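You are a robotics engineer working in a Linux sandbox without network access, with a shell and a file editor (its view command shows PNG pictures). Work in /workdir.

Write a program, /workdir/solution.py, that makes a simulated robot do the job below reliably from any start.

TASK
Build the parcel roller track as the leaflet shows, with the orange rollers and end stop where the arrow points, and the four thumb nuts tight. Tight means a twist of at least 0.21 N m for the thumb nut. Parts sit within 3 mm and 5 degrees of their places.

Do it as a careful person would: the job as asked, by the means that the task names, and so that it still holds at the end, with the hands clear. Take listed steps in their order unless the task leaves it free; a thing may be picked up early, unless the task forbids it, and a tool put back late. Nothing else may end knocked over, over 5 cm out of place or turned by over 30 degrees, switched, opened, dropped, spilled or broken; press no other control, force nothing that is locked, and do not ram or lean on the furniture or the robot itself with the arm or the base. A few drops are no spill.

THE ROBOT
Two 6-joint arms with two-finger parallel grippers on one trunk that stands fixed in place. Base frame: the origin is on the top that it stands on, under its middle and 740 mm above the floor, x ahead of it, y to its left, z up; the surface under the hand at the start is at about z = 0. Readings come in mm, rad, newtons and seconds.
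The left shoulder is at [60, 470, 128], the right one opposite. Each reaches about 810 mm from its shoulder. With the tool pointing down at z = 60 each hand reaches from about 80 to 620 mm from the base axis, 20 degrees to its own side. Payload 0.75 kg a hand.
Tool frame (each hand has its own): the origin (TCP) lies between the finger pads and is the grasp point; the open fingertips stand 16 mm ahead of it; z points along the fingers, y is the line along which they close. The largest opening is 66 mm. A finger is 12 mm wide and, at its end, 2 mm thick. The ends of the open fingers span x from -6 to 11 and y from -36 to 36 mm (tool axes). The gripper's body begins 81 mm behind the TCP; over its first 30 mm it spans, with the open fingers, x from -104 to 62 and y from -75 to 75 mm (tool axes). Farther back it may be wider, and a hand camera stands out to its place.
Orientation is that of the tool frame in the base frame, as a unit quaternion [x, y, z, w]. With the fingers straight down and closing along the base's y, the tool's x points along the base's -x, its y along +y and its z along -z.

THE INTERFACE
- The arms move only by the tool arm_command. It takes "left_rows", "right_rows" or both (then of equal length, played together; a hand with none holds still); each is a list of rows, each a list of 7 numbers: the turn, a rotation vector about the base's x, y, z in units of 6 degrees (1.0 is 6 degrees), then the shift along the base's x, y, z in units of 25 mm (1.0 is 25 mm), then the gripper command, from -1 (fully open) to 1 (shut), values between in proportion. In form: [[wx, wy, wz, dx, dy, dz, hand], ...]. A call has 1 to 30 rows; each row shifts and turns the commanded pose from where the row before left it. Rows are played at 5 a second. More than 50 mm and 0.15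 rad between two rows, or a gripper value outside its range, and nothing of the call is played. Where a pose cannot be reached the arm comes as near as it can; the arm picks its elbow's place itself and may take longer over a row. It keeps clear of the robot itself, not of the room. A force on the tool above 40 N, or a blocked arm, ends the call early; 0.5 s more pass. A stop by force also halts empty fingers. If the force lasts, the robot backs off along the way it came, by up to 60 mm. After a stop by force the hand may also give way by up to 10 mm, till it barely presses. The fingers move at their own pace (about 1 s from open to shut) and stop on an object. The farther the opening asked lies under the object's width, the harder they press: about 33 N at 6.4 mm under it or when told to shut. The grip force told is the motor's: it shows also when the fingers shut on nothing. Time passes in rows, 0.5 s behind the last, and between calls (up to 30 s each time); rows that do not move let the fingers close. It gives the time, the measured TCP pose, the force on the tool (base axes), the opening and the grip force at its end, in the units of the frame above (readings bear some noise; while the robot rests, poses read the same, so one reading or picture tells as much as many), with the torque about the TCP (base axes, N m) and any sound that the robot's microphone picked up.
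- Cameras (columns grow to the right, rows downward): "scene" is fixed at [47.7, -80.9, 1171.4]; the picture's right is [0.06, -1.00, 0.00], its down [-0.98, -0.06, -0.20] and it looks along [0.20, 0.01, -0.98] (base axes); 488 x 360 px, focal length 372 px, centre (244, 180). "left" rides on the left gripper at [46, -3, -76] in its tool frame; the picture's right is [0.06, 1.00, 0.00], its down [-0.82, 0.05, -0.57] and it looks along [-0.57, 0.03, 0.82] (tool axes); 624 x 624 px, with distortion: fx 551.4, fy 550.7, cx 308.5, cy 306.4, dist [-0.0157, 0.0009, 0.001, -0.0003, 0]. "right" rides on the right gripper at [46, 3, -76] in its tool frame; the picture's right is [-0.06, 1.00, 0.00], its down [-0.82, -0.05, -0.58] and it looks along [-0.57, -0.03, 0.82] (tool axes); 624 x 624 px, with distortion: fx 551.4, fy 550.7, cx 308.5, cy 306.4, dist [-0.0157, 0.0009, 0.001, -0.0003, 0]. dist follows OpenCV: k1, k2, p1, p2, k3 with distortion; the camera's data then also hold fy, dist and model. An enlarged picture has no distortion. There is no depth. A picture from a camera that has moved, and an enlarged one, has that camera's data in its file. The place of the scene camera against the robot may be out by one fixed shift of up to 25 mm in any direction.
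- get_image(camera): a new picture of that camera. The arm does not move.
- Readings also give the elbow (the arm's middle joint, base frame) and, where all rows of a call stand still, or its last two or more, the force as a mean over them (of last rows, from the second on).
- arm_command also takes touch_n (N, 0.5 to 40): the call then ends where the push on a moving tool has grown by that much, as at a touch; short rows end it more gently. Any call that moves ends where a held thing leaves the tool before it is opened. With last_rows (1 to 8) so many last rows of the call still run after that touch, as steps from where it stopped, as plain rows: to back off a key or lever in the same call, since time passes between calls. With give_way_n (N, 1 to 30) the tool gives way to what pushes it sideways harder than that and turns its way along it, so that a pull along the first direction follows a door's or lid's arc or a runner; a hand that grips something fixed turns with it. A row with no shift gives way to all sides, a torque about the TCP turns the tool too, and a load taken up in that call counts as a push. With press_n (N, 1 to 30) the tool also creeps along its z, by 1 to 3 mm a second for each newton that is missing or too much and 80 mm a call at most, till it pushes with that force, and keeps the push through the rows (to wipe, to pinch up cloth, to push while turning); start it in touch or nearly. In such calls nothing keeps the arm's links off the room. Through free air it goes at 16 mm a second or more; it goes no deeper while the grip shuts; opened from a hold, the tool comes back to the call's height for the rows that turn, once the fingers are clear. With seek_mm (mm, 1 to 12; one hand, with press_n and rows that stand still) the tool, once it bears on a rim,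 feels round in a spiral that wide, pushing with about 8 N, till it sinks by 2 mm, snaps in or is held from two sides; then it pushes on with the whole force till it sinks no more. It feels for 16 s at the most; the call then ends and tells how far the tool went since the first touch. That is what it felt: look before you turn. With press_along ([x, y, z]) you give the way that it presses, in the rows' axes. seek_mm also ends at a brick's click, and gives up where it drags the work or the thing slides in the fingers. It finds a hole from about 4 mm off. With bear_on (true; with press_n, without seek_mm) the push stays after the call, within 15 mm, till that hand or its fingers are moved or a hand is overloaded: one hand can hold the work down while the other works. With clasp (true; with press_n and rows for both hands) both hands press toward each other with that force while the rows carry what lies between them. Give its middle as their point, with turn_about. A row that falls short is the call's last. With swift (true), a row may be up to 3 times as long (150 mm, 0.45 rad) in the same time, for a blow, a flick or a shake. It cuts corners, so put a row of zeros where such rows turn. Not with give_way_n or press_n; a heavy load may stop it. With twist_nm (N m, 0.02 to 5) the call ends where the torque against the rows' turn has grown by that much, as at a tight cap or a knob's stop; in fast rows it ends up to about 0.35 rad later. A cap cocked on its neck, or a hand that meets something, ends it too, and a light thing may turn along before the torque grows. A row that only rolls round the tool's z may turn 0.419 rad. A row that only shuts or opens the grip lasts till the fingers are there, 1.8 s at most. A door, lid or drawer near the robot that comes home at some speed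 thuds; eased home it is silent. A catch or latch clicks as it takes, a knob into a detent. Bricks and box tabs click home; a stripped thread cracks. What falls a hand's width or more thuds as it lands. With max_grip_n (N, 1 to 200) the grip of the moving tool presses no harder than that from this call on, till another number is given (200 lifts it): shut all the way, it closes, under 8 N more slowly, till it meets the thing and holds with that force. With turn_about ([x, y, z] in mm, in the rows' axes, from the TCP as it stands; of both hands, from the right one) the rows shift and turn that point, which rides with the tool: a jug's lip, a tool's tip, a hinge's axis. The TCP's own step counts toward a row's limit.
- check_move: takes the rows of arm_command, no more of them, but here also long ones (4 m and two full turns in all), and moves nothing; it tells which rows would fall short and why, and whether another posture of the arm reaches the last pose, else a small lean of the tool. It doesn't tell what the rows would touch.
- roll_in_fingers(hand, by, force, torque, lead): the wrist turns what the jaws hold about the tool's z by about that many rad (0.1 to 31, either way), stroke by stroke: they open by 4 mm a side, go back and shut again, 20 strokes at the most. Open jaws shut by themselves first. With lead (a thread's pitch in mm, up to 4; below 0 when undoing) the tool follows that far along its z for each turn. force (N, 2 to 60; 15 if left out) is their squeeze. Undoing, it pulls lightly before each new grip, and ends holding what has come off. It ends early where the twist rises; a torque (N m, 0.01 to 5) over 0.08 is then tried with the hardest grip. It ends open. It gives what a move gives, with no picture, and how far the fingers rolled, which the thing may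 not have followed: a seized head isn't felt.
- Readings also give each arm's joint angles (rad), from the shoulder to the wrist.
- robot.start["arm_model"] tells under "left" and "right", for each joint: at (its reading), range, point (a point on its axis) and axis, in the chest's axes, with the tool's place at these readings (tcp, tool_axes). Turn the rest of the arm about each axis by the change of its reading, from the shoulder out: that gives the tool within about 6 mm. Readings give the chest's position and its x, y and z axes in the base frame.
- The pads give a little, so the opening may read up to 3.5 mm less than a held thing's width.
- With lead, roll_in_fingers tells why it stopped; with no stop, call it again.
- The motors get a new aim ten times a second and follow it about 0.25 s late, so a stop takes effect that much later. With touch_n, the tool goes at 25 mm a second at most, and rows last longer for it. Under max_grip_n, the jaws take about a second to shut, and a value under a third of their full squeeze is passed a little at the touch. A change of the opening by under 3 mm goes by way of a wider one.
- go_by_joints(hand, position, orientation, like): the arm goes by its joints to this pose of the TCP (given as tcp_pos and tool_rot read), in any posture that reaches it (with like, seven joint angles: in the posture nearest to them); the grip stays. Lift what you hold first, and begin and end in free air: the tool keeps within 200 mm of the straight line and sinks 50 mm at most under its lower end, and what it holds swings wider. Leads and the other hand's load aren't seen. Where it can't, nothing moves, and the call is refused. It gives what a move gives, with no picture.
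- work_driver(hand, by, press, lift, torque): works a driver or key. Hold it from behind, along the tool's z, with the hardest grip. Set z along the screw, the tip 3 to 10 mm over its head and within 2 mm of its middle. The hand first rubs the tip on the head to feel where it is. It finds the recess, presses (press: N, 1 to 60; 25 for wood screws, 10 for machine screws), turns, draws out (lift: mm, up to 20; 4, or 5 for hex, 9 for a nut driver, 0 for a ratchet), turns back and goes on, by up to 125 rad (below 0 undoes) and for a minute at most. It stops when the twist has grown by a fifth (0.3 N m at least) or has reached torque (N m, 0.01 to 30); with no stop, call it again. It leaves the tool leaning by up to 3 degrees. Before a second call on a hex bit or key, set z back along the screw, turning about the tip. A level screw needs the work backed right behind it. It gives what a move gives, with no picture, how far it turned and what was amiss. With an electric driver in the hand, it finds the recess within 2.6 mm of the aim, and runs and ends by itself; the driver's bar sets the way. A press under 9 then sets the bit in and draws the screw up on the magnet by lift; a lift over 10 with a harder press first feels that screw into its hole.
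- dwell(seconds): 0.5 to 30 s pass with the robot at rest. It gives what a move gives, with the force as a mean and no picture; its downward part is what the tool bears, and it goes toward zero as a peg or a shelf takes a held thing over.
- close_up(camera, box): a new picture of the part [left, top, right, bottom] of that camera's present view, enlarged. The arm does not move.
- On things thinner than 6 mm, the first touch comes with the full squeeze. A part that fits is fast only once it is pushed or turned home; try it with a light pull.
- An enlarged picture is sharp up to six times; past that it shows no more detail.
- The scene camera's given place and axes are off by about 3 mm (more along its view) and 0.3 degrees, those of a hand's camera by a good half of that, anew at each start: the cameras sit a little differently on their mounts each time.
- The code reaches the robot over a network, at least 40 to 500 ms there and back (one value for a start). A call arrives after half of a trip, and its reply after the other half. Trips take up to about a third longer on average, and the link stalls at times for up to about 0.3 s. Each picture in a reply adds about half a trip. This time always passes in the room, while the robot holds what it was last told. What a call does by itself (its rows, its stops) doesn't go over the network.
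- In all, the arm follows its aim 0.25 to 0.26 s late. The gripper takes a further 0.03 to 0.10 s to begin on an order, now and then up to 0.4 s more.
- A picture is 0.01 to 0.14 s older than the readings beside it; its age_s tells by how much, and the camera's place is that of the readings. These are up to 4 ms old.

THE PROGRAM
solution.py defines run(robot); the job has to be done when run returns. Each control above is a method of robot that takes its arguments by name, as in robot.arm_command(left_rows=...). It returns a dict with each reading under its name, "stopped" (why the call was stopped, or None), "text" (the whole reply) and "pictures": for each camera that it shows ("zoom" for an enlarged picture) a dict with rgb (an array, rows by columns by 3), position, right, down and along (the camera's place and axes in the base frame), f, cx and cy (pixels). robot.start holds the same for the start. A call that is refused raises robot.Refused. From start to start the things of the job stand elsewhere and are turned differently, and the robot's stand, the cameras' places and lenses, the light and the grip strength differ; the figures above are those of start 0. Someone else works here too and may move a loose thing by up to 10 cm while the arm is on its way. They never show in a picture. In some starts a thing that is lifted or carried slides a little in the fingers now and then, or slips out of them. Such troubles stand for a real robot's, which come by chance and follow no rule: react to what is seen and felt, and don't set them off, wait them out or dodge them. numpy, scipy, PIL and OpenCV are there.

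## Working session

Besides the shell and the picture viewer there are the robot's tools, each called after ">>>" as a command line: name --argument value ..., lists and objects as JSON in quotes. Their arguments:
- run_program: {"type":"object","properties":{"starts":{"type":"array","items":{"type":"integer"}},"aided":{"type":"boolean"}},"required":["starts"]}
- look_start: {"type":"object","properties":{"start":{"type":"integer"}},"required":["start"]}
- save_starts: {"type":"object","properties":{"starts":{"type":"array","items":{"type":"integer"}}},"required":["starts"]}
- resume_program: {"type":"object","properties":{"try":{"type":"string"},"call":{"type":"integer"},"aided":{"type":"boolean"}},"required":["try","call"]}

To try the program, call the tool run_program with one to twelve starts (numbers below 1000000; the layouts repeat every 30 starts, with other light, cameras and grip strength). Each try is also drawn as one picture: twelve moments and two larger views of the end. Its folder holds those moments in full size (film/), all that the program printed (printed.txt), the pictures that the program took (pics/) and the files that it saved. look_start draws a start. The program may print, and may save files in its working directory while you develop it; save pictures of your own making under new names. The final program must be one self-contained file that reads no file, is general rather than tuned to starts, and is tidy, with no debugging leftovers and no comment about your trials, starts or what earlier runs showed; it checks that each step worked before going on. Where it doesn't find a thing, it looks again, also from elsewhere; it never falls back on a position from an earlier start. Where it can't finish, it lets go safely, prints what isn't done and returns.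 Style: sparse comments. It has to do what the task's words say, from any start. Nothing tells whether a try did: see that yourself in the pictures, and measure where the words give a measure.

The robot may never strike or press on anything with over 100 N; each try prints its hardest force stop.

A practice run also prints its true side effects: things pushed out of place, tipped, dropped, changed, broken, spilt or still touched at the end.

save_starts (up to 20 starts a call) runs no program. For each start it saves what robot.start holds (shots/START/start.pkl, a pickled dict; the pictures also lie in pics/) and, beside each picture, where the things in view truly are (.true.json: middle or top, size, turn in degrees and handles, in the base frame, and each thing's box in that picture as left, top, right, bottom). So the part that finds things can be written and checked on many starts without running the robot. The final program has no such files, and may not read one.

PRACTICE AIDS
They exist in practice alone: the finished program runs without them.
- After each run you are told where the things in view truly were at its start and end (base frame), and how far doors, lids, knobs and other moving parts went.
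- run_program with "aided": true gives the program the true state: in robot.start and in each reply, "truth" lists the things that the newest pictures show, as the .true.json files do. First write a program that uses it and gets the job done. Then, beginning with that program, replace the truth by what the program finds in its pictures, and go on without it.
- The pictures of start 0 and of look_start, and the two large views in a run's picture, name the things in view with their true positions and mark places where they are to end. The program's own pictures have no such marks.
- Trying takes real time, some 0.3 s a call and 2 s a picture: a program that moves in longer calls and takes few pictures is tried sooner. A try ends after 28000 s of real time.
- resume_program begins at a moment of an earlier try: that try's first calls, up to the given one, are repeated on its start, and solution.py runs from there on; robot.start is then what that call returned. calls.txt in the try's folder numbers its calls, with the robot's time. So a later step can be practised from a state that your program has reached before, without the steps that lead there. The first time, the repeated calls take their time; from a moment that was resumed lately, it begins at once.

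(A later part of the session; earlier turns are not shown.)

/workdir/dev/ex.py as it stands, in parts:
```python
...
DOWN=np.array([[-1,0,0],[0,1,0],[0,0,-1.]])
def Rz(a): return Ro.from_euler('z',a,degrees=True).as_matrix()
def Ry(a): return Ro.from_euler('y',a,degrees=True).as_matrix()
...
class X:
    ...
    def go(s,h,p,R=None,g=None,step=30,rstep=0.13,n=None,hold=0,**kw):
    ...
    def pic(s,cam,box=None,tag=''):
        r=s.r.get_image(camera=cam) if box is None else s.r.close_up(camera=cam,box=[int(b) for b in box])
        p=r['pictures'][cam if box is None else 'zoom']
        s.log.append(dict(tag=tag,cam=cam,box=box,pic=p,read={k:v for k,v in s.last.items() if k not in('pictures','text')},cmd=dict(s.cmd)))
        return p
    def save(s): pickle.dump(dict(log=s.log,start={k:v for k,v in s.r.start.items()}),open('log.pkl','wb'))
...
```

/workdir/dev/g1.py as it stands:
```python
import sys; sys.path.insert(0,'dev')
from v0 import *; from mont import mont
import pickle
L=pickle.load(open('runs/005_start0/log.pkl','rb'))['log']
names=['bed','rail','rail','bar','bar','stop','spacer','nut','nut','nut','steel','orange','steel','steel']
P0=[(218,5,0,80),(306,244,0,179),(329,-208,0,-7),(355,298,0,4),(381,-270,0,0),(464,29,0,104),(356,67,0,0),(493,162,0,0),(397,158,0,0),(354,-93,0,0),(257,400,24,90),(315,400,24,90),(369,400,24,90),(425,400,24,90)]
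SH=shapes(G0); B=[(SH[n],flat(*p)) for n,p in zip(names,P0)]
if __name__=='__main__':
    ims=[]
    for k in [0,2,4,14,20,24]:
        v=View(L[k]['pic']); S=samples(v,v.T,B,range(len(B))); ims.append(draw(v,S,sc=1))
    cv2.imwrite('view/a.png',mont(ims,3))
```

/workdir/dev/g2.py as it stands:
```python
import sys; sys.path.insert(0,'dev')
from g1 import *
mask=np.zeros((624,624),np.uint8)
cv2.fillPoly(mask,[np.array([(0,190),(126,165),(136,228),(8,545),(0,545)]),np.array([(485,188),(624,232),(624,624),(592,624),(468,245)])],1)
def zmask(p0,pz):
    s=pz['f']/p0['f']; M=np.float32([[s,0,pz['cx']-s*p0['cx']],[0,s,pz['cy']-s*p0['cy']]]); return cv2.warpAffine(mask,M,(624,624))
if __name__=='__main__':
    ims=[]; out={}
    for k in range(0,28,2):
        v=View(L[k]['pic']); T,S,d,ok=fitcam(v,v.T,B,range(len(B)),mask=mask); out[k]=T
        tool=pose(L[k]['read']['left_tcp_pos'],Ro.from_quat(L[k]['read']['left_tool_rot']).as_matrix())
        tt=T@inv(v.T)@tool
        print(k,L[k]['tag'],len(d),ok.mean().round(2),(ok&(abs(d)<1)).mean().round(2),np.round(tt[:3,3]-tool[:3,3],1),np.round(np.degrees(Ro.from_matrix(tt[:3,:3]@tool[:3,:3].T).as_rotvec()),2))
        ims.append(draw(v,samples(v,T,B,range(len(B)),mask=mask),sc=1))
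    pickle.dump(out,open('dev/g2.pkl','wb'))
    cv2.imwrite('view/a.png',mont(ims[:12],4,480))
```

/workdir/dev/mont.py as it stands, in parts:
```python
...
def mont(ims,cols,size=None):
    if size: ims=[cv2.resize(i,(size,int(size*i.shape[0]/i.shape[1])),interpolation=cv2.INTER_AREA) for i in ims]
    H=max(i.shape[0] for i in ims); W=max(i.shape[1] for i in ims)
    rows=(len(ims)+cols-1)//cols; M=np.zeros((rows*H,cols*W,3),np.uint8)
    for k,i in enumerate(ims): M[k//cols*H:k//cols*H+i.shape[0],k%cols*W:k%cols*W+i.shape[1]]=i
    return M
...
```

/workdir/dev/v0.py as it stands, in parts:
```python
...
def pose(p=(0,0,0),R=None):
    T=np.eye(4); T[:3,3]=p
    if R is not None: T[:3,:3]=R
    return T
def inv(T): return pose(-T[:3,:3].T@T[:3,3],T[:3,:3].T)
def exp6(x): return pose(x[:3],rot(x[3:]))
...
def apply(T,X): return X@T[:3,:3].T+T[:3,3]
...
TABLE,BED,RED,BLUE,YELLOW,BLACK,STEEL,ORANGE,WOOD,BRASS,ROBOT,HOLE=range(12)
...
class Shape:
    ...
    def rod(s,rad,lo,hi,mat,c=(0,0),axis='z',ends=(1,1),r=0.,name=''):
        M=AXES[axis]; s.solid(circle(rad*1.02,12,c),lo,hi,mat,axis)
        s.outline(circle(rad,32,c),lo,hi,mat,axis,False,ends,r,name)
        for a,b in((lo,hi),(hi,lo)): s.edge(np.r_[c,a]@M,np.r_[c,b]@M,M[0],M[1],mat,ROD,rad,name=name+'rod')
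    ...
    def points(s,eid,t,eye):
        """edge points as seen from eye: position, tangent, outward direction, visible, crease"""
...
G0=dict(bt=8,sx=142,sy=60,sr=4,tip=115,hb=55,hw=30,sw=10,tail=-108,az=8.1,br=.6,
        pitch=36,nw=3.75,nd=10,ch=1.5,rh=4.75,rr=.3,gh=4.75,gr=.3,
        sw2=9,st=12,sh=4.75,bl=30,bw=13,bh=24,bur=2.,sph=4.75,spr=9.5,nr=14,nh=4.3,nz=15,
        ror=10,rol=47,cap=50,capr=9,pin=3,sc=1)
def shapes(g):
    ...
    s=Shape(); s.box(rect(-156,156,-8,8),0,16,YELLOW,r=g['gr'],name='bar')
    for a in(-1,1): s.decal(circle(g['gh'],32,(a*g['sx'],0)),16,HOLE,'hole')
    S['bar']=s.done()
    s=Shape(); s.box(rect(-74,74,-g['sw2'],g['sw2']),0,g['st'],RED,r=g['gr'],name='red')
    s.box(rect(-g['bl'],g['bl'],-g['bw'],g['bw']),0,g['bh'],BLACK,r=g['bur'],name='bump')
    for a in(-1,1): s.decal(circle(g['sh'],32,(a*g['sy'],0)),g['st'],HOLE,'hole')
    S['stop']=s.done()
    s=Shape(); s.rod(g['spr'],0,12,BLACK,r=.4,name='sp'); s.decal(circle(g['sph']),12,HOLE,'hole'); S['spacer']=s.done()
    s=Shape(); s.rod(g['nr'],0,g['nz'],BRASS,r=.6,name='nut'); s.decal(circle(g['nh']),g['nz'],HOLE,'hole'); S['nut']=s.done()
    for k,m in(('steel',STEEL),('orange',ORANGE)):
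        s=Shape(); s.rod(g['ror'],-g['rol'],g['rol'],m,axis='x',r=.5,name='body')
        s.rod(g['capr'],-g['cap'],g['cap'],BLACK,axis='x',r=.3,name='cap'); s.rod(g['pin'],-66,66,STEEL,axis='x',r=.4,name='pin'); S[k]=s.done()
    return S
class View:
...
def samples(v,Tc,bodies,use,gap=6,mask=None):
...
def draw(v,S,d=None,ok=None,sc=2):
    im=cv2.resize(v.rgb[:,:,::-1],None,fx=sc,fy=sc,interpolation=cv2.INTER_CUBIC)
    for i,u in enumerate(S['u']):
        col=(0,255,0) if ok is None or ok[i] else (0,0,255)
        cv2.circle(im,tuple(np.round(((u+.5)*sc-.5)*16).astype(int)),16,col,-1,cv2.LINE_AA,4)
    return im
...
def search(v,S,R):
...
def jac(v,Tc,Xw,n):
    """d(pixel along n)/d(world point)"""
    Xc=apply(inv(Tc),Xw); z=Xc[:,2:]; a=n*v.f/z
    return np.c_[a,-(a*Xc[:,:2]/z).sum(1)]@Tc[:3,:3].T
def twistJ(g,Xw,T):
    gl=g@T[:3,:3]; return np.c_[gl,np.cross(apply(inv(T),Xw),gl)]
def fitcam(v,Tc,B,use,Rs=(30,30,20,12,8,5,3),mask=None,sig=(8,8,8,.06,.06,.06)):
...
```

View /workdir/view/a.png

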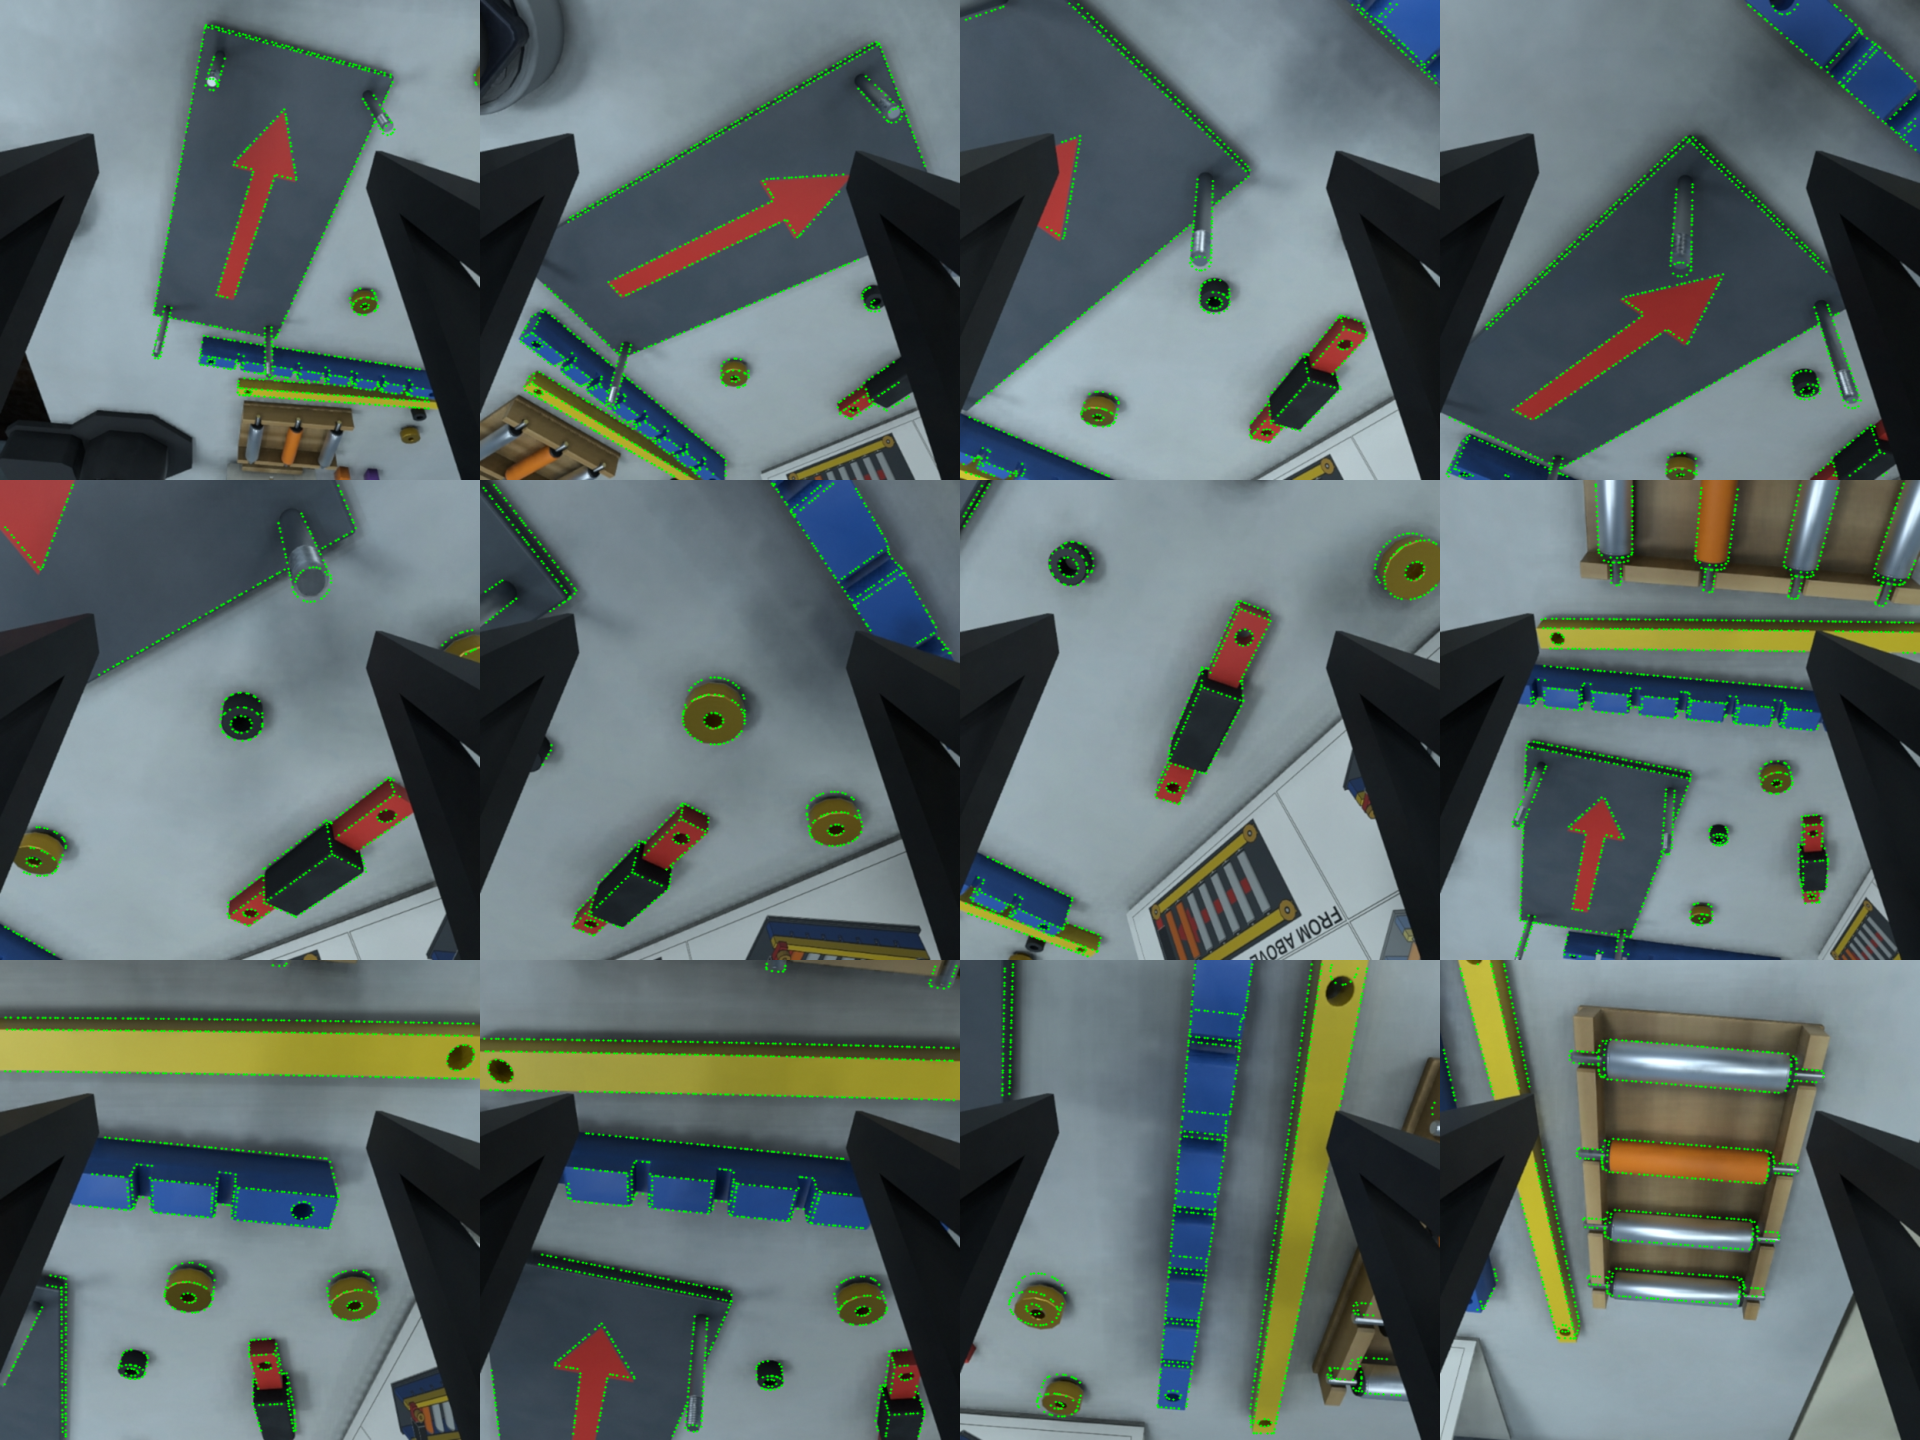

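```bash
cd /workdir; python3 - <<'E'
s=open('dev/v0.py').read()
s=s.replace("s.rod(g['nr'],0,g['nz'],BRASS,r=.6,name='nut');","s.rod(g['nr'],g['n0'],g['nz'],BRASS,r=.6,name='nut');").replace("nz=15,","nz=15,n0=3,pl=66,")
s=s.replace("s.rod(g['pin'],-66,66","s.rod(g['pin'],-g['pl'],g['pl']")
open('dev/v0.py','w').write(s)
E
cat > dev/g3.py <<'E'
import sys; sys.path.insert(0,'dev')
from g2 import *
Ts=pickle.load(open('dev/g2.pkl','rb')); ks=[k for k in Ts]
V={k:View(L[k]['pic']) for k in range(28)}
Ts[20]=fitcam(V[20],Ts[18]@inv(V[18].T)@V[20].T,B,range(len(B)),mask=mask,Rs=(20,12,8,5,3))[0]
M={k:(mask if k%2==0 else zmask(L[k-1]['pic'],L[k]['pic'])) for k in range(28)}
g=dict(G0); keys=[k for k in g if k not in('bt_',)]
PB=[T for _,T in B]
for it,R in enumerate((6,4,3,3,2,2)):
    SH=shapes(g); B=[(SH[n],T) for n,T in zip(names,PB)]
    SHd={k:shapes({**g,k:g[k]+.01}) for k in keys}
    n=6*len(ks)+6*len(B)+len(keys); H=np.zeros((n,n)); b=np.zeros(n); res=[]; byname={}
    for k in range(28):
        v=V[k]; Tc=Ts[k-k%2]; Rk=R*(2 if k%2 else 1)
        S=samples(v,Tc,B,range(len(B)),mask=M[k],gap=5); d,ok,q=search(v,S,Rk)
        J=np.zeros((len(d),n))
        for i in set(S['body']):
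            m=S['body']==i; Xw=apply(PB[i],S['X'][m]); gr=jac(v,Tc,Xw,S['n'][m])
            c=6*ks.index(k-k%2); J[m,c:c+6]=-twistJ(gr,Xw,Tc); c=6*len(ks)+6*i; J[m,c:c+6]=twistJ(gr,Xw,PB[i])
            eye=apply(inv(PB[i]),Tc[:3,3])
            for a,key in enumerate(keys):
                X2=SHd[key][names[i]].points(S['eid'][m],S['t'][m],eye)[0]
                J[m,n-len(keys)+a]=(((X2-S['X'][m])/.01)@PB[i][:3,:3].T*gr).sum(1)
            for e,dd,o,z,cr in zip(S['eid'][m],d[m],ok[m],S['z'][m],S['crease'][m]):
                if o: byname.setdefault((names[i],SH[names[i]].names[e] if names[i]!='rail' else SH['rail'].names[e][0]+SH['rail'].names[e][-1].strip('0123456789'),bool(cr)),[]).append(dd*z/v.f[0])
        c=Rk*.25; w=ok*q/(1+(d/c)**2)**2*(.4 if k%2 else 1); H+=(J.T*w)@J; b+=(J.T*w)@d; res.append(np.median(abs(d[ok])))
    W=np.r_[np.tile([.01,.01,.01,100,100,100],len(ks)),np.concatenate([[.01,.01,1e6 if i<10 else .1,1e10,1e10,10] for i in range(len(B))]),np.full(len(keys),1.)]
    W[6*len(ks):6*len(ks)+6]=1e10
    x=np.linalg.solve(H+np.diag(W),b)
    for a,k in enumerate(ks): Ts[k]=Ts[k]@exp6(x[6*a:6*a+6])
    for i in range(len(B)): PB[i]=PB[i]@exp6(x[6*len(ks)+6*i:][:6])
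    for a,key in enumerate(keys): g[key]+=x[n-len(keys)+a]
    print(it,np.round(res,2))
print({k:round(float(x),2) for k,x in g.items()})
for n_,T in zip(names,PB): print(n_,np.round(T[:3,3],2),np.degrees(np.arctan2(T[1,0],T[0,0])).round(2))
for k,a in sorted(byname.items()):
    if len(a)>40: print(k,len(a),'%.2f +- %.2f'%(np.median(a),1.48*np.median(abs(a-np.median(a)))))
pickle.dump((g,PB,Ts),open('dev/g3.pkl','wb'))
SH=shapes(g); B=[(SH[n],T) for n,T in zip(names,PB)]
cv2.imwrite('view/a.png',mont([draw(V[k],samples(V[k],Ts[k-1],B,range(len(B)),mask=M[k]),sc=1) for k in (5,9,11,13,17,27)],3))
for k in ks:
    v=V[k]; T=Ts[k]; tool=pose(L[k]['read']['left_tcp_pos'],Ro.from_quat(L[k]['read']['left_tool_rot']).as_matrix()); tt=T@inv(v.T)@tool
    print(k,np.round(tt[:3,3]-tool[:3,3],1),np.round(np.degrees(Ro.from_matrix(tt[:3,:3]@tool[:3,:3].T).as_rotvec()),2),L[k]['read']['left_joint angles'])
E
time python3 dev/g3.py
```

```text
0 [0.27 0.43 0.42 0.71 0.59 1.07 0.42 3.35 0.76 2.79 0.76 2.28 0.36 1.35
 0.55 1.77 0.75 4.86 0.45 2.7  0.75 2.06 0.43 3.14 0.62 0.92 0.58 1.53]
1 [0.2  0.15 0.24 0.16 0.31 0.79 0.26 1.01 0.36 0.72 0.33 1.34 0.15 0.17
 0.25 0.75 0.25 1.38 0.22 0.83 0.7  1.75 0.4  1.89 0.3  0.27 0.27 0.28]
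2 [0.16 0.14 0.19 0.14 0.27 0.49 0.25 0.6  0.3  0.35 0.3  1.17 0.15 0.17
 0.21 0.55 0.19 0.44 0.16 0.36 0.72 1.37 0.4  1.06 0.24 0.15 0.18 0.09]
3 [0.16 0.14 0.18 0.12 0.24 0.36 0.25 0.5  0.29 0.3  0.31 1.03 0.14 0.17
 0.2  0.25 0.17 0.33 0.16 0.23 0.77 1.45 0.35 0.86 0.22 0.13 0.16 0.09]
4 [0.14 0.13 0.17 0.1  0.21 0.26 0.23 0.38 0.23 0.3  0.26 0.9  0.14 0.16
 0.19 0.15 0.15 0.28 0.15 0.2  0.73 1.36 0.32 0.52 0.21 0.12 0.15 0.1 ]
5 [0.15 0.09 0.15 0.06 0.2  0.29 0.21 0.3  0.18 0.29 0.26 0.87 0.15 0.15
 0.18 0.13 0.13 0.25 0.14 0.18 0.75 1.32 0.29 0.46 0.2  0.12 0.15 0.1 ]
{'bt': 9.75, 'sx': 142.15, 'sy': 60.12, 'sr': 3.97, 'tip': 113.2, 'hb': 52.74, 'hw': 29.69, 'sw': 9.94, 'tail': -108.42, 'az': 10.18, 'br': 0.89, 'pitch': 36.03, 'nw': 3.53, 'nd': 10.36, 'ch': 1.42, 'rh': 4.72, 'rr': 0.59, 'gh': 4.8, 'gr': 0.5, 'sw2': 9.02, 'st': 11.51, 'sh': 4.85, 'bl': 30.0, 'bw': 12.9, 'bh': 23.47, 'bur': 2.95, 'sph': 4.63, 'spr': 9.48, 'nr': 13.75, 'nh': 4.33, 'nz': 14.91, 'n0': 4.59, 'pl': 65.95, 'ror': 10.03, 'rol': 46.37, 'cap': 49.34, 'capr': 8.91, 'pin': 2.89, 'sc': 1.97}
bed [218.   5.  -0.] 80.0
rail [305.4  243.48   0.  ] 178.72
rail [ 328.53 -208.12   -0.  ] -7.05
bar [354.76 297.76  -0.  ] 4.18
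bar [ 380.53 -269.79   -0.  ] -0.1
stop [464.08  29.13   0.  ] 103.95
spacer [355.69  67.34  -0.  ] -0.23
nut [492.55 161.93   0.  ] -4.31
nut [396.39 157.75  -0.  ] -0.73
nut [353.55 -93.42  -0.  ] 0.67
steel [256.77 399.81  23.06] 90.09
orange [314.74 400.26  24.11] 89.93
steel [369.24 400.49  24.22] 89.92
steel [425.56 399.95  23.13] 90.29
('bar', 'bar0+', False) 889 0.00 +- 0.04
('bar', 'bar0+', True) 74 0.12 +- 0.06
('bar', 'bar2+', False) 109 -0.16 +- 0.30
('bar', 'bar2+', True) 915 0.01 +- 0.05
('bar', 'bar2-', False) 836 -0.01 +- 0.05
('bar', 'hole', False) 94 -0.03 +- 0.20
('bed', 'arrow0', False) 385 -0.00 +- 0.03
('bed', 'arrow1', False) 94 0.06 +- 0.13
('bed', 'arrow2', False) 218 -0.00 +- 0.09
('bed', 'arrow3', False) 227 -0.01 +- 0.05
('bed', 'arrow4', False) 97 0.01 +- 0.10
('bed', 'arrow5', False) 382 0.00 +- 0.04
('bed', 'plate0+', False) 709 -0.00 +- 0.05
('bed', 'plate0+', True) 48 -0.06 +- 0.05
('bed', 'plate0-', False) 53 0.86 +- 0.31
('bed', 'plate1+', False) 48 0.12 +- 0.05
('bed', 'plate1+', True) 502 -0.41 +- 0.29
('bed', 'plate1-', False) 493 0.29 +- 0.52
('bed', 'plate2+', False) 251 0.04 +- 0.05
('bed', 'plate2+', True) 251 0.04 +- 0.06
('bed', 'plate2-', False) 236 -0.49 +- 0.07
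('bed', 'plate3+', False) 113 0.03 +- 0.08
('bed', 'stud+', False) 48 -0.02 +- 0.16
('bed', 'stud+', True) 101 0.03 +- 0.20
('bed', 'studrod', False) 909 -0.01 +- 0.14
('nut', 'hole', False) 191 -0.13 +- 0.26
('nut', 'nut+', False) 260 -0.01 +- 0.16
('nut', 'nut+', True) 204 -0.17 +- 0.62
('nut', 'nut-', False) 274 -0.04 +- 0.26
('nut', 'nutrod', False) 100 -0.14 +- 0.23
('orange', 'body-', False) 105 -0.35 +- 0.19
('orange', 'bodyrod', False) 573 -0.02 +- 0.06
('orange', 'cap-', False) 78 -0.40 +- 0.23
('orange', 'pinrod', False) 111 0.03 +- 0.26
('rail', 'he', False) 89 -0.05 +- 0.13
('rail', 'r', False) 158 -0.01 +- 0.06
('rail', 'r', True) 879 0.01 +- 0.25
('rail', 'r+', False) 1214 0.00 +- 0.05
('rail', 'r+', True) 773 0.02 +- 0.14
('rail', 'r-', False) 1336 -0.02 +- 0.07
('rail', 'r-', True) 258 -0.08 +- 0.35
('spacer', 'hole', False) 153 -0.02 +- 0.13
('spacer', 'sp+', False) 159 -0.00 +- 0.07
('spacer', 'sp+', True) 122 -0.04 +- 0.22
('spacer', 'sp-', False) 150 0.02 +- 0.09
('spacer', 'sprod', False) 108 -0.06 +- 0.09
('steel', 'body+', False) 51 0.10 +- 0.29
('steel', 'body-', False) 148 -0.22 +- 0.20
('steel', 'bodyrod', False) 1016 0.01 +- 0.08
('steel', 'cap+', False) 53 0.01 +- 0.24
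('steel', 'cap-', False) 91 -0.31 +- 0.19
('steel', 'pin-', False) 57 0.06 +- 0.26
('steel', 'pinrod', False) 222 0.05 +- 0.47
('stop', 'bump0+', False) 76 0.03 +- 0.06
('stop', 'bump1+', True) 92 0.02 +- 0.16
('stop', 'bump2+', True) 152 0.09 +- 0.14
('stop', 'bump2-', False) 149 -0.07 +- 0.11
('stop', 'bump3+', False) 41 0.00 +- 0.11
('stop', 'bumpv3', False) 62 -0.10 +- 0.16
('stop', 'hole', False) 171 -0.06 +- 0.16
('stop', 'red0+', False) 177 0.01 +- 0.04
('stop', 'red1+', True) 47 0.03 +- 0.10
('stop', 'red1-', False) 53 -0.00 +- 0.10
('stop', 'red2+', True) 146 0.09 +- 0.07
('stop', 'red2-', False) 178 0.00 +- 0.05
0 [-3.5  1.3  1.5] [-1.21  1.81 -0.11] [1.08, -0.122, 0.0, 1.555, 0.01, 1.712, -0.483]
2 [-4.6  1.8  2.3] [-0.52  2.13  0.27] [1.422, 0.04, 0.0, 1.571, 0.003, 1.534, 0.635]
4 [-3.1  0.4  1.6] [-1.39  1.56  0.74] [0.929, 0.054, 0.0, 1.845, 0.012, 1.243, -0.122]
6 [-4.6  1.   1.1] [-0.92  1.83  0.87] [1.223, -0.187, 0.0, 2.121, 0.007, 1.201, 0.178]
8 [-2.7  0.6  2. ] [-1.29  1.57  0.86] [0.965, 0.335, 0.0, 1.59, 0.005, 1.213, 0.178]
10 [-2.  -0.3  2.7] [-1.37  1.69  0.98] [0.735, 0.209, 0.0, 1.773, 0.009, 1.155, -0.056]
12 [-2.   1.   2.9] [-1.54  1.54  0.29] [0.787, 0.52, 0.0, 1.107, 0.014, 1.531, -0.255]
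14 [-1.4 -2.2  2.1] [-1.86  0.66  0.27] [0.335, -0.328, 0.0, 1.972, 0.012, 1.518, -1.236]
16 [-0.6 -0.8  1.9] [-1.68  0.9   0.8 ] [0.424, 0.195, 0.0, 1.763, 0.014, 1.196, -1.148]
18 [-1.8 -1.2  2.2] [-1.48  1.02  1.01] [0.583, -0.117, 0.0, 2.149, 0.016, 1.119, -0.991]
20 [1.4 1.6 7. ] [-3.21  2.73  1.15] [0.897, -0.127, 0.0, 2.159, 0.0, 1.101, 0.895]
22 [-6.8 -4.9  2. ] [-1.29 -0.09  0.84] [0.396, -0.553, 0.0, 2.286, 0.003, 1.4, 0.393]
24 [ 0.7 -1.9  1.8] [-1.8  -0.19  0.57] [-0.112, -0.239, 0.0, 2.04, 0.007, 1.358, -1.686]
26 [-0.7 -1.6  1.9] [-1.7   0.53  1.  ] [0.281, -0.213, 0.0, 2.25, 0.01, 1.115, -1.292]
real	0m49.901s
user	1m6.688s
sys	0m1.009s
```

View /workdir/view/a.png

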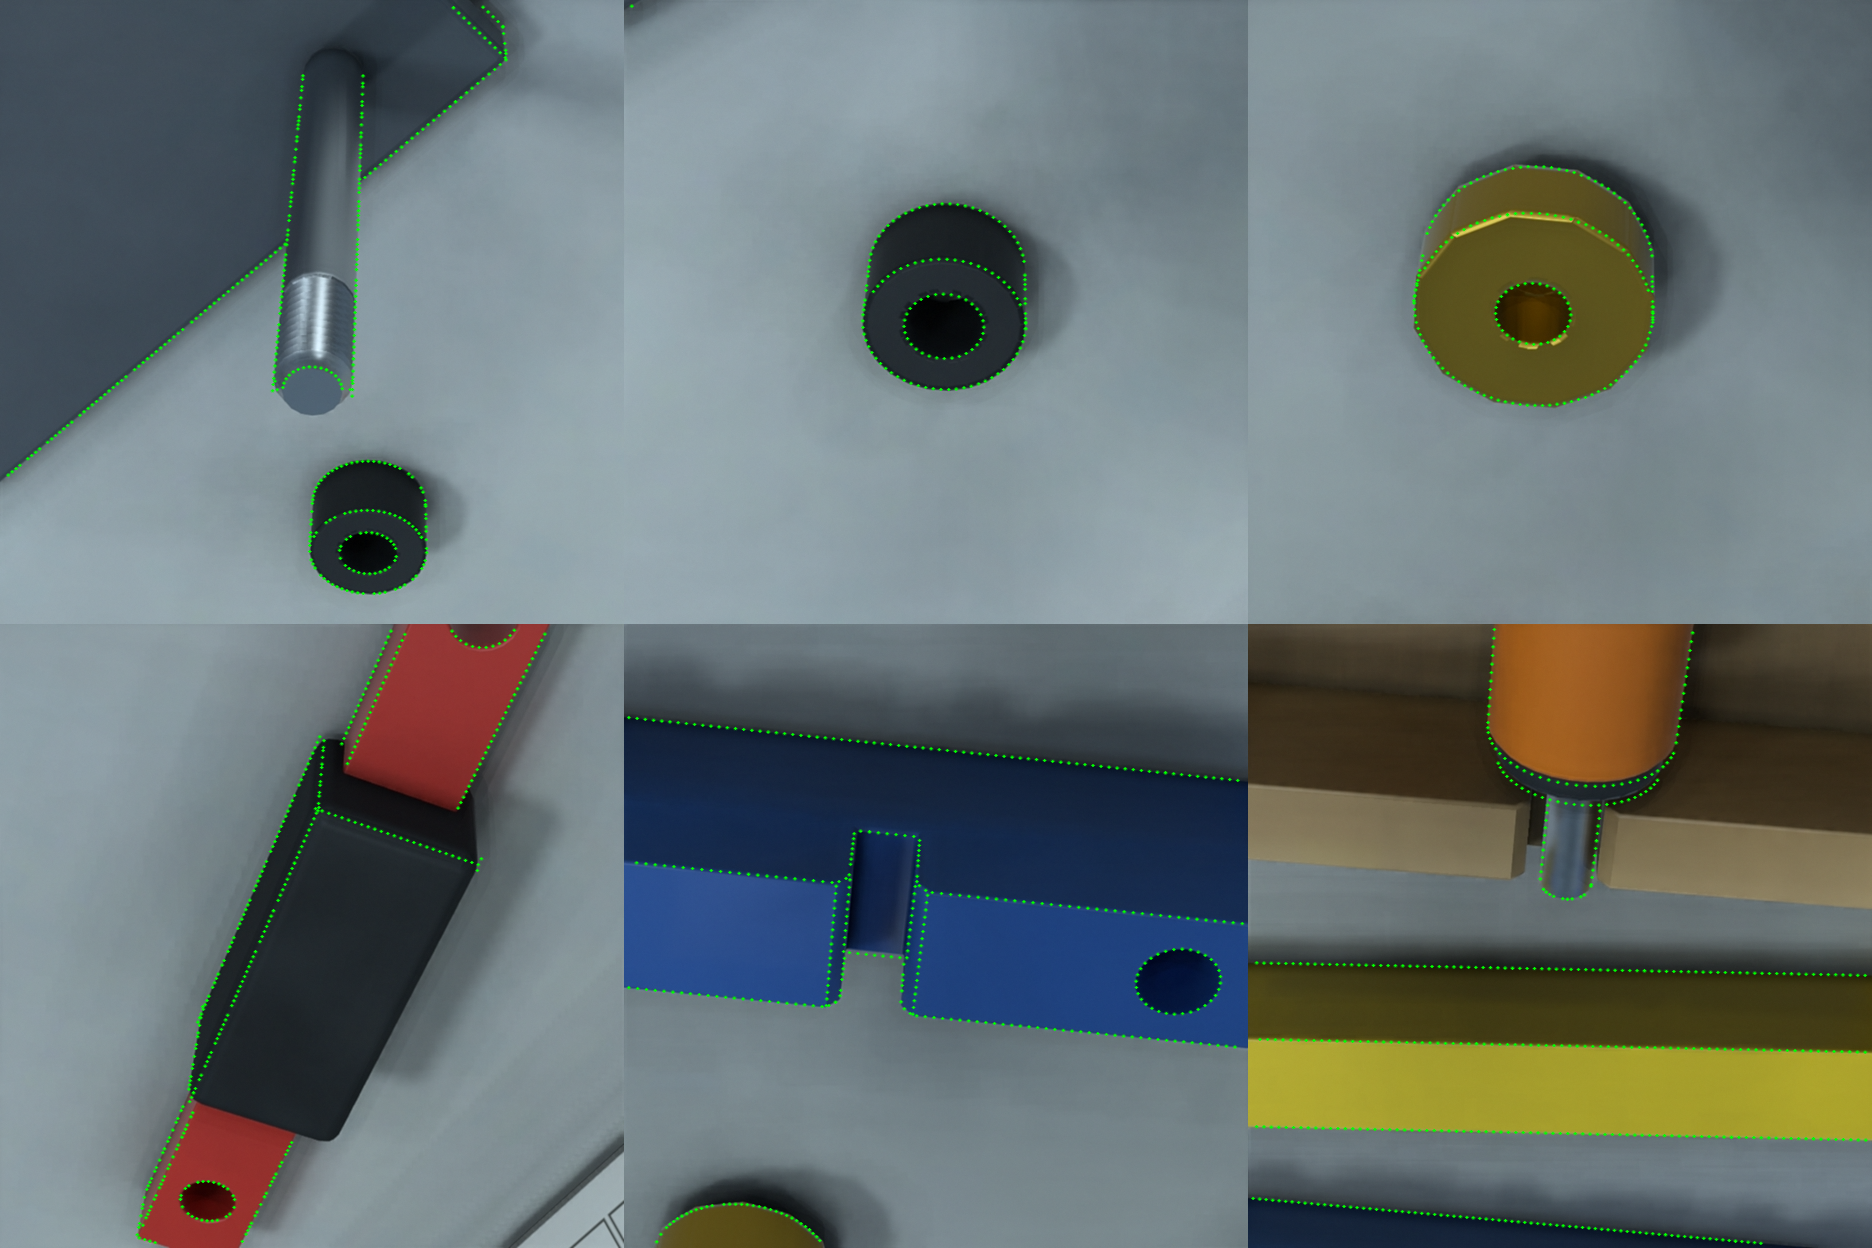

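```bash
cd /workdir; cat > dev/g4.py <<'E'
import sys; sys.path.insert(0,'dev')
from g2 import *
g,PB,Ts=pickle.load(open('dev/g3.pkl','rb'))
SH=shapes(g); B=[(SH[n],T) for n,T in zip(names,PB)]
L=pickle.load(open('runs/006_start0/log.pkl','rb'))['log']
E=None
for k,l in enumerate(L):
    v=View(l['pic']); T0=v.T if E is None else v.T@E
    T,S,d,ok=fitcam(v,T0,B,range(len(B)),mask=mask,Rs=(30,30,20,12,8,5,3) if E is None else (5,3,2))
    E=inv(v.T)@T
    tool=pose(l['read']['left_tcp_pos'],Ro.from_quat(l['read']['left_tool_rot']).as_matrix()); tt=T@inv(v.T)@tool
    print(k,l['tag'],np.round(tool[:3,3]-[230,170,200],1),np.round(tt[:3,3]-tool[:3,3],2),np.round(np.degrees(Ro.from_matrix(tt[:3,:3]@tool[:3,:3].T).as_rotvec()),2),l['read']['left_joint angles'])
E
time python3 dev/g4.py
```

```text
0 ax0 [-0.8  1.1  1.1] [-3.11  0.92  1.74] [-1.26  1.77  0.37] [1.047, -0.044, 0.0, 1.714, 0.014, 1.478, -0.524]
1 ax0 [-0.2  1.3  0.9] [-3.39  0.86  1.69] [-1.29  1.76  0.35] [1.045, -0.044, 0.0, 1.714, 0.016, 1.478, -0.527]
2 ax0 [0.6 1.5 0.2] [-3.09  0.66  1.68] [-1.29  1.75  0.37] [1.042, -0.042, 0.0, 1.714, 0.016, 1.478, -0.531]
3 ax0 [0.8 1.4 0.2] [-3.02  0.58  1.75] [-1.29  1.75  0.37] [1.042, -0.04, 0.0, 1.712, 0.016, 1.478, -0.531]
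4 ax0 [ 1.8  2.  -0.2] [-3.28  0.88  1.78] [-1.3   1.74  0.37] [1.038, -0.04, 0.0, 1.712, 0.016, 1.478, -0.532]
5 ax0 [2.8 2.2 0. ] [-3.26  0.92  1.59] [-1.3   1.77  0.36] [1.037, -0.038, 0.0, 1.712, 0.016, 1.478, -0.536]
6 ax0 [ 3.5  2.6 -0.2] [-3.03  0.72  1.55] [-1.31  1.74  0.35] [1.033, -0.038, 0.0, 1.712, 0.016, 1.478, -0.538]
7 ax0 [ 4.2  2.1 -0.8] [-3.26  1.06  1.64] [-1.29  1.75  0.37] [1.033, -0.035, 0.0, 1.71, 0.016, 1.478, -0.539]
8 ax0 [ 4.3  2.  -0.7] [-3.28  1.05  1.67] [-1.29  1.75  0.37] [1.033, -0.035, 0.0, 1.709, 0.016, 1.478, -0.539]
9 ax0 [ 4.3  1.9 -0.6] [-3.22  1.    1.65] [-1.29  1.75  0.36] [1.033, -0.035, 0.0, 1.709, 0.016, 1.478, -0.539]
10 ax0 [ 4.3  1.9 -0.6] [-3.21  1.05  1.66] [-1.29  1.75  0.36] [1.033, -0.035, 0.0, 1.709, 0.016, 1.478, -0.539]
11 ax0 [ 3.1  1.2 -0.6] [-3.13  0.73  1.69] [-1.32  1.73  0.35] [1.037, -0.035, 0.0, 1.709, 0.016, 1.478, -0.536]
12 ax0 [ 3.1  1.2 -0.6] [-3.07  0.64  1.76] [-1.32  1.73  0.35] [1.037, -0.035, 0.0, 1.709, 0.016, 1.478, -0.534]
13 ax0 [ 2.4  0.8 -0.7] [-2.89  0.78  1.58] [-1.31  1.75  0.39] [1.04, -0.035, 0.0, 1.709, 0.016, 1.478, -0.532]
14 ax0 [ 1.4  0.3 -0.7] [-3.15  1.14  1.48] [-1.3   1.74  0.37] [1.042, -0.035, 0.0, 1.709, 0.016, 1.478, -0.529]
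15 ax0 [ 0.7  0.1 -0.6] [-3.36  0.98  1.76] [-1.3   1.75  0.37] [1.044, -0.035, 0.0, 1.709, 0.016, 1.478, -0.527]
16 ax0 [-0.3 -0.6 -1.1] [-3.2   0.82  1.88] [-1.28  1.73  0.36] [1.047, -0.035, 0.0, 1.71, 0.016, 1.478, -0.524]
17 ax0 [-1.4 -0.1 -1.6] [-3.37  0.87  1.42] [-1.3   1.75  0.39] [1.051, -0.035, 0.0, 1.714, 0.016, 1.478, -0.522]
18 ax0 [-1.5  0.  -1.6] [-3.35  0.88  1.49] [-1.3   1.75  0.39] [1.051, -0.037, 0.0, 1.714, 0.016, 1.478, -0.522]
19 ax0 [-3.  -0.4 -2.1] [-3.12  0.78  1.88] [-1.27  1.75  0.38] [1.054, -0.037, 0.0, 1.716, 0.016, 1.478, -0.518]
20 ax0 [-3.4  0.2 -2.7] [-3.01  0.97  1.98] [-1.28  1.76  0.38] [1.054, -0.037, 0.0, 1.717, 0.016, 1.478, -0.518]
21 ax0 [-3.4  0.3 -2.7] [-3.07  0.97  1.97] [-1.28  1.76  0.38] [1.054, -0.037, 0.0, 1.719, 0.016, 1.478, -0.518]
22 ax0 [-3.1  0.5 -2.7] [-3.02  0.98  1.96] [-1.27  1.76  0.38] [1.052, -0.037, 0.0, 1.719, 0.016, 1.478, -0.52]
23 ax0 [-2.7  0.7 -2.6] [-3.16  0.75  1.67] [-1.29  1.77  0.38] [1.052, -0.037, 0.0, 1.717, 0.016, 1.478, -0.52]
24 ax1 [-1.8  1.  -2.3] [-3.1   0.85  1.58] [-1.28  1.77  0.39] [1.049, -0.037, 0.0, 1.717, 0.016, 1.478, -0.524]
25 ax1 [-1.3  1.3 -2.3] [-3.09  0.87  1.69] [-1.28  1.77  0.38] [1.047, -0.038, 0.0, 1.719, 0.016, 1.478, -0.525]
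26 ax1 [-0.8  1.8 -2.8] [-3.27  0.8   1.81] [-1.3   1.76  0.38] [1.045, -0.038, 0.0, 1.719, 0.016, 1.478, -0.527]
27 ax1 [-0.4  2.6 -2.5] [-3.07  1.13  1.62] [-1.31  1.77  0.36] [1.044, -0.04, 0.0, 1.721, 0.016, 1.478, -0.529]
28 ax1 [-0.9  3.6 -3.3] [-3.1   0.86  1.63] [-1.29  1.76  0.37] [1.044, -0.042, 0.0, 1.726, 0.016, 1.478, -0.529]
29 ax1 [-1.4  4.6 -2.9] [-3.11  0.76  1.52] [-1.3   1.77  0.37] [1.044, -0.045, 0.0, 1.728, 0.016, 1.478, -0.529]
30 ax1 [-0.8  6.4 -2.6] [-3.24  0.98  1.85] [-1.32  1.78  0.38] [1.038, -0.051, 0.0, 1.733, 0.016, 1.478, -0.532]
31 ax1 [-1.3  7.4 -3.2] [-3.26  0.85  1.7 ] [-1.31  1.76  0.36] [1.038, -0.052, 0.0, 1.738, 0.016, 1.475, -0.534]
32 ax1 [-1.4  7.6 -3.2] [-3.31  0.81  1.68] [-1.31  1.76  0.36] [1.038, -0.052, 0.0, 1.74, 0.016, 1.475, -0.534]
33 ax1 [-1.4  7.6 -3.2] [-3.22  0.77  1.72] [-1.31  1.76  0.36] [1.038, -0.052, 0.0, 1.74, 0.016, 1.475, -0.534]
34 ax1 [-1.4  7.6 -3.1] [-3.32  0.77  1.72] [-1.31  1.76  0.36] [1.038, -0.054, 0.0, 1.74, 0.016, 1.475, -0.534]
35 ax1 [-1.4  7.5 -2.9] [-3.24  0.81  1.66] [-1.31  1.76  0.36] [1.038, -0.054, 0.0, 1.738, 0.016, 1.475, -0.532]
36 ax1 [-2.4  6.  -2.1] [-3.23  0.94  1.7 ] [-1.29  1.76  0.37] [1.044, -0.054, 0.0, 1.735, 0.016, 1.475, -0.527]
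37 ax1 [-2.3  5.1 -1.3] [-3.37  0.92  1.73] [-1.28  1.76  0.38] [1.044, -0.052, 0.0, 1.731, 0.016, 1.475, -0.527]
38 ax1 [-2.1  4.1 -1.2] [-3.29  0.8   1.61] [-1.29  1.75  0.37] [1.045, -0.051, 0.0, 1.73, 0.016, 1.475, -0.527]
39 ax1 [-1.5  3.  -0.8] [-3.34  0.85  1.7 ] [-1.29  1.75  0.38] [1.045, -0.047, 0.0, 1.724, 0.016, 1.475, -0.527]
40 ax1 [-1.3  2.3 -0.6] [-3.12  0.72  1.71] [-1.3   1.75  0.36] [1.045, -0.045, 0.0, 1.721, 0.016, 1.477, -0.525]
41 ax1 [-1.5  1.7 -0.6] [-3.02  0.88  1.78] [-1.32  1.76  0.37] [1.047, -0.044, 0.0, 1.719, 0.016, 1.478, -0.524]
42 ax1 [-0.8  0.  -0.6] [-3.05  0.84  1.77] [-1.28  1.76  0.36] [1.047, -0.038, 0.0, 1.712, 0.016, 1.478, -0.524]
43 ax1 [-0.7 -0.8 -0.4] [-3.02  0.79  1.92] [-1.31  1.75  0.38] [1.049, -0.037, 0.0, 1.71, 0.016, 1.478, -0.522]
44 ax1 [-0.8 -1.1 -0.6] [-3.05  0.78  1.87] [-1.3   1.76  0.38] [1.049, -0.037, 0.0, 1.709, 0.016, 1.48, -0.522]
45 ax1 [-0.8 -1.2 -0.5] [-3.02  0.82  1.85] [-1.3   1.76  0.38] [1.049, -0.037, 0.0, 1.709, 0.016, 1.48, -0.522]
46 ax1 [-0.8 -1.2 -0.5] [-3.03  0.82  1.79] [-1.3   1.76  0.38] [1.049, -0.037, 0.0, 1.709, 0.016, 1.48, -0.522]
47 ax1 [-0.5 -0.9 -0.5] [-3.07  0.77  1.89] [-1.3   1.76  0.38] [1.049, -0.037, 0.0, 1.709, 0.016, 1.48, -0.524]
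48 ax2 [-0.7 -0.6 -0.5] [-2.98  0.83  1.81] [-1.3   1.76  0.37] [1.049, -0.037, 0.0, 1.709, 0.016, 1.482, -0.524]
49 ax2 [-1.3  0.4 -0.4] [-3.22  0.98  1.61] [-1.29  1.76  0.36] [1.049, -0.037, 0.0, 1.709, 0.016, 1.485, -0.524]
50 ax2 [-1.3  0.4 -0.3] [-3.24  0.92  1.6 ] [-1.29  1.76  0.36] [1.049, -0.037, 0.0, 1.709, 0.016, 1.485, -0.524]
51 ax2 [-1.6  0.9  0.1] [-3.17  0.74  1.92] [-1.29  1.76  0.36] [1.049, -0.037, 0.0, 1.709, 0.016, 1.489, -0.524]
52 ax2 [-1.9  1.4  0.3] [-3.29  0.76  1.72] [-1.29  1.78  0.35] [1.049, -0.037, 0.0, 1.709, 0.016, 1.492, -0.524]
53 ax2 [-1.9  1.4  0.5] [-3.31  0.75  1.72] [-1.28  1.77  0.35] [1.049, -0.037, 0.0, 1.709, 0.016, 1.492, -0.524]
54 ax2 [-2.1  1.8  1.3] [-3.19  0.94  1.84] [-1.29  1.76  0.35] [1.049, -0.037, 0.0, 1.705, 0.016, 1.497, -0.524]
55 ax2 [-1.8  1.6  2.3] [-3.12  0.85  1.75] [-1.29  1.75  0.35] [1.049, -0.037, 0.0, 1.702, 0.016, 1.501, -0.524]
56 ax2 [-1.8  1.5  2.5] [-3.08  0.84  1.78] [-1.29  1.75  0.34] [1.049, -0.038, 0.0, 1.702, 0.016, 1.501, -0.524]
57 ax2 [-1.7  1.3  2.7] [-3.13  0.88  1.76] [-1.3   1.75  0.34] [1.049, -0.038, 0.0, 1.702, 0.016, 1.499, -0.524]
58 ax2 [-1.4  1.1  2.6] [-3.26  1.08  1.91] [-1.3   1.78  0.34] [1.049, -0.038, 0.0, 1.702, 0.016, 1.497, -0.524]
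59 ax2 [-1.1  0.6  2.6] [-3.06  0.87  1.59] [-1.3   1.79  0.35] [1.049, -0.038, 0.0, 1.702, 0.016, 1.494, -0.524]
60 ax2 [-1.   0.   2.7] [-3.17  0.84  1.72] [-1.3   1.77  0.36] [1.049, -0.038, 0.0, 1.702, 0.016, 1.491, -0.524]
61 ax2 [-0.9 -0.1  1.9] [-3.08  0.89  1.68] [-1.3   1.75  0.37] [1.049, -0.038, 0.0, 1.705, 0.016, 1.487, -0.524]
62 ax2 [-0.9 -0.2  1.1] [-3.31  0.9   1.61] [-1.29  1.77  0.35] [1.049, -0.038, 0.0, 1.707, 0.016, 1.484, -0.524]
63 ax2 [-0.8 -0.3  0.6] [-3.27  0.92  1.63] [-1.28  1.76  0.35] [1.049, -0.038, 0.0, 1.709, 0.016, 1.482, -0.524]
64 ax2 [-0.8 -0.2 -0.6] [-3.19  0.81  1.57] [-1.29  1.75  0.36] [1.049, -0.038, 0.0, 1.714, 0.016, 1.477, -0.524]
65 ax2 [-0.9  0.2 -1.8] [-3.25  0.83  1.76] [-1.29  1.77  0.37] [1.049, -0.038, 0.0, 1.717, 0.016, 1.473, -0.524]
66 ax2 [-1.   0.3 -1.9] [-3.3   0.81  1.74] [-1.29  1.76  0.37] [1.049, -0.038, 0.0, 1.717, 0.016, 1.471, -0.524]
67 ax2 [-0.9  0.2 -2.9] [-3.28  0.82  1.79] [-1.3   1.76  0.36] [1.049, -0.038, 0.0, 1.721, 0.016, 1.468, -0.524]
68 ax2 [-1.   0.2 -3. ] [-3.34  0.84  1.8 ] [-1.29  1.76  0.36] [1.049, -0.038, 0.0, 1.721, 0.016, 1.468, -0.524]
69 ax2 [-1.   0.4 -3.1] [-3.29  0.81  1.89] [-1.29  1.75  0.37] [1.049, -0.038, 0.0, 1.723, 0.016, 1.47, -0.524]
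70 ax2 [-1.1  0.4 -3. ] [-3.3   0.82  1.82] [-1.29  1.75  0.37] [1.049, -0.038, 0.0, 1.723, 0.016, 1.47, -0.524]
71 ax2 [-1.3  0.9 -3.1] [-3.33  0.86  1.8 ] [-1.27  1.76  0.37] [1.049, -0.038, 0.0, 1.721, 0.016, 1.471, -0.524]
real	0m21.532s
user	0m21.037s
sys	0m0.573s
```

```bash
cd /workdir; cat > solution.py <<'E'
import sys; sys.path.insert(0,'/workdir/dev')
from ex import *
def run(robot):
    x=X(robot); h='left'
    def settle(h,p,R,n=2):
        x.go(h,p,R,hold=2)
        for i in range(n):
            q,Q=x.pose(h); c,C=x.cmd[h]; x.go(h,c+(p-q),R@Q.T@C,hold=1)
    x.go('right',[300,-450,260],Rz(0)@DOWN)
    x.go('right',[270,-170,190],Rz(90)@Ry(-50)@DOWN,hold=2)
    x.go(h,[270,150,170],DOWN,hold=2)
    x.pic('right',tag='a'); x.pic('scene',tag='a')
    x.go(h,[270,150,170],Rz(-90)@DOWN,hold=2)
    x.pic('right',tag='b'); x.pic('right',[156,156,468,468],tag='bz')
    for g in (-1,-.5,0,.2,.45,.7,1):
        x.go(h,[270,150,170],g=g,hold=6); print(g,x.last['left_grip_width'],x.last['left_grip_force']); x.pic('left',tag='g%.2f'%g)
        if g in (0,1): x.pic('right',[156,156,468,468],tag='gz')
    for tilt in (0,20):
        R=Rz(-1.3)@Ry(-tilt)@DOWN
        x.go(h,[306,244,150],R,g=-.1); settle(h,np.array([308,244,60.]),R); x.pic(h,tag='pre')
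        settle(h,np.array([308,244,22.]),R); x.pic(h,tag='at')
        x.go(h,x.cmd[h][0],g=1,hold=4); print(x.last['text']); x.pic(h,tag='shut')
        p0=x.cmd[h]
        x.go(h,p0[0]+[0,0,110],hold=2,step=15); x.pic(h,tag='up'); print(x.last['text'])
        x.go(h,[277,-5,140],Rz(-100)@Ry(-tilt)@DOWN,hold=2,step=15,rstep=.08) if 0 else None
        x.go('right',[230,-300,230],Rz(90)@Ry(-30)@DOWN)
        x.go(h,[277,-5,130],Rz(-100)@Ry(-tilt)@DOWN,hold=2,step=15,rstep=.08); x.pic(h,tag='bed'); x.pic('right',tag='bed'); x.pic('scene',[150,120,300,240],tag='bed')
        x.go(h,[277,-5,110],hold=2,step=15); x.pic(h,tag='bed')
        print([t for t in x.last['truth'] if 'rail' in t['name']])
        x.go(h,p0[0]+[0,0,110],p0[1],step=15,rstep=.08); x.go(h,p0[0]+[0,0,-2],step=10,hold=2); x.go(h,x.cmd[h][0],g=-.1,hold=4); x.go(h,p0[0]+[0,0,110])
    x.save()
E
```

```text
(no output)
```

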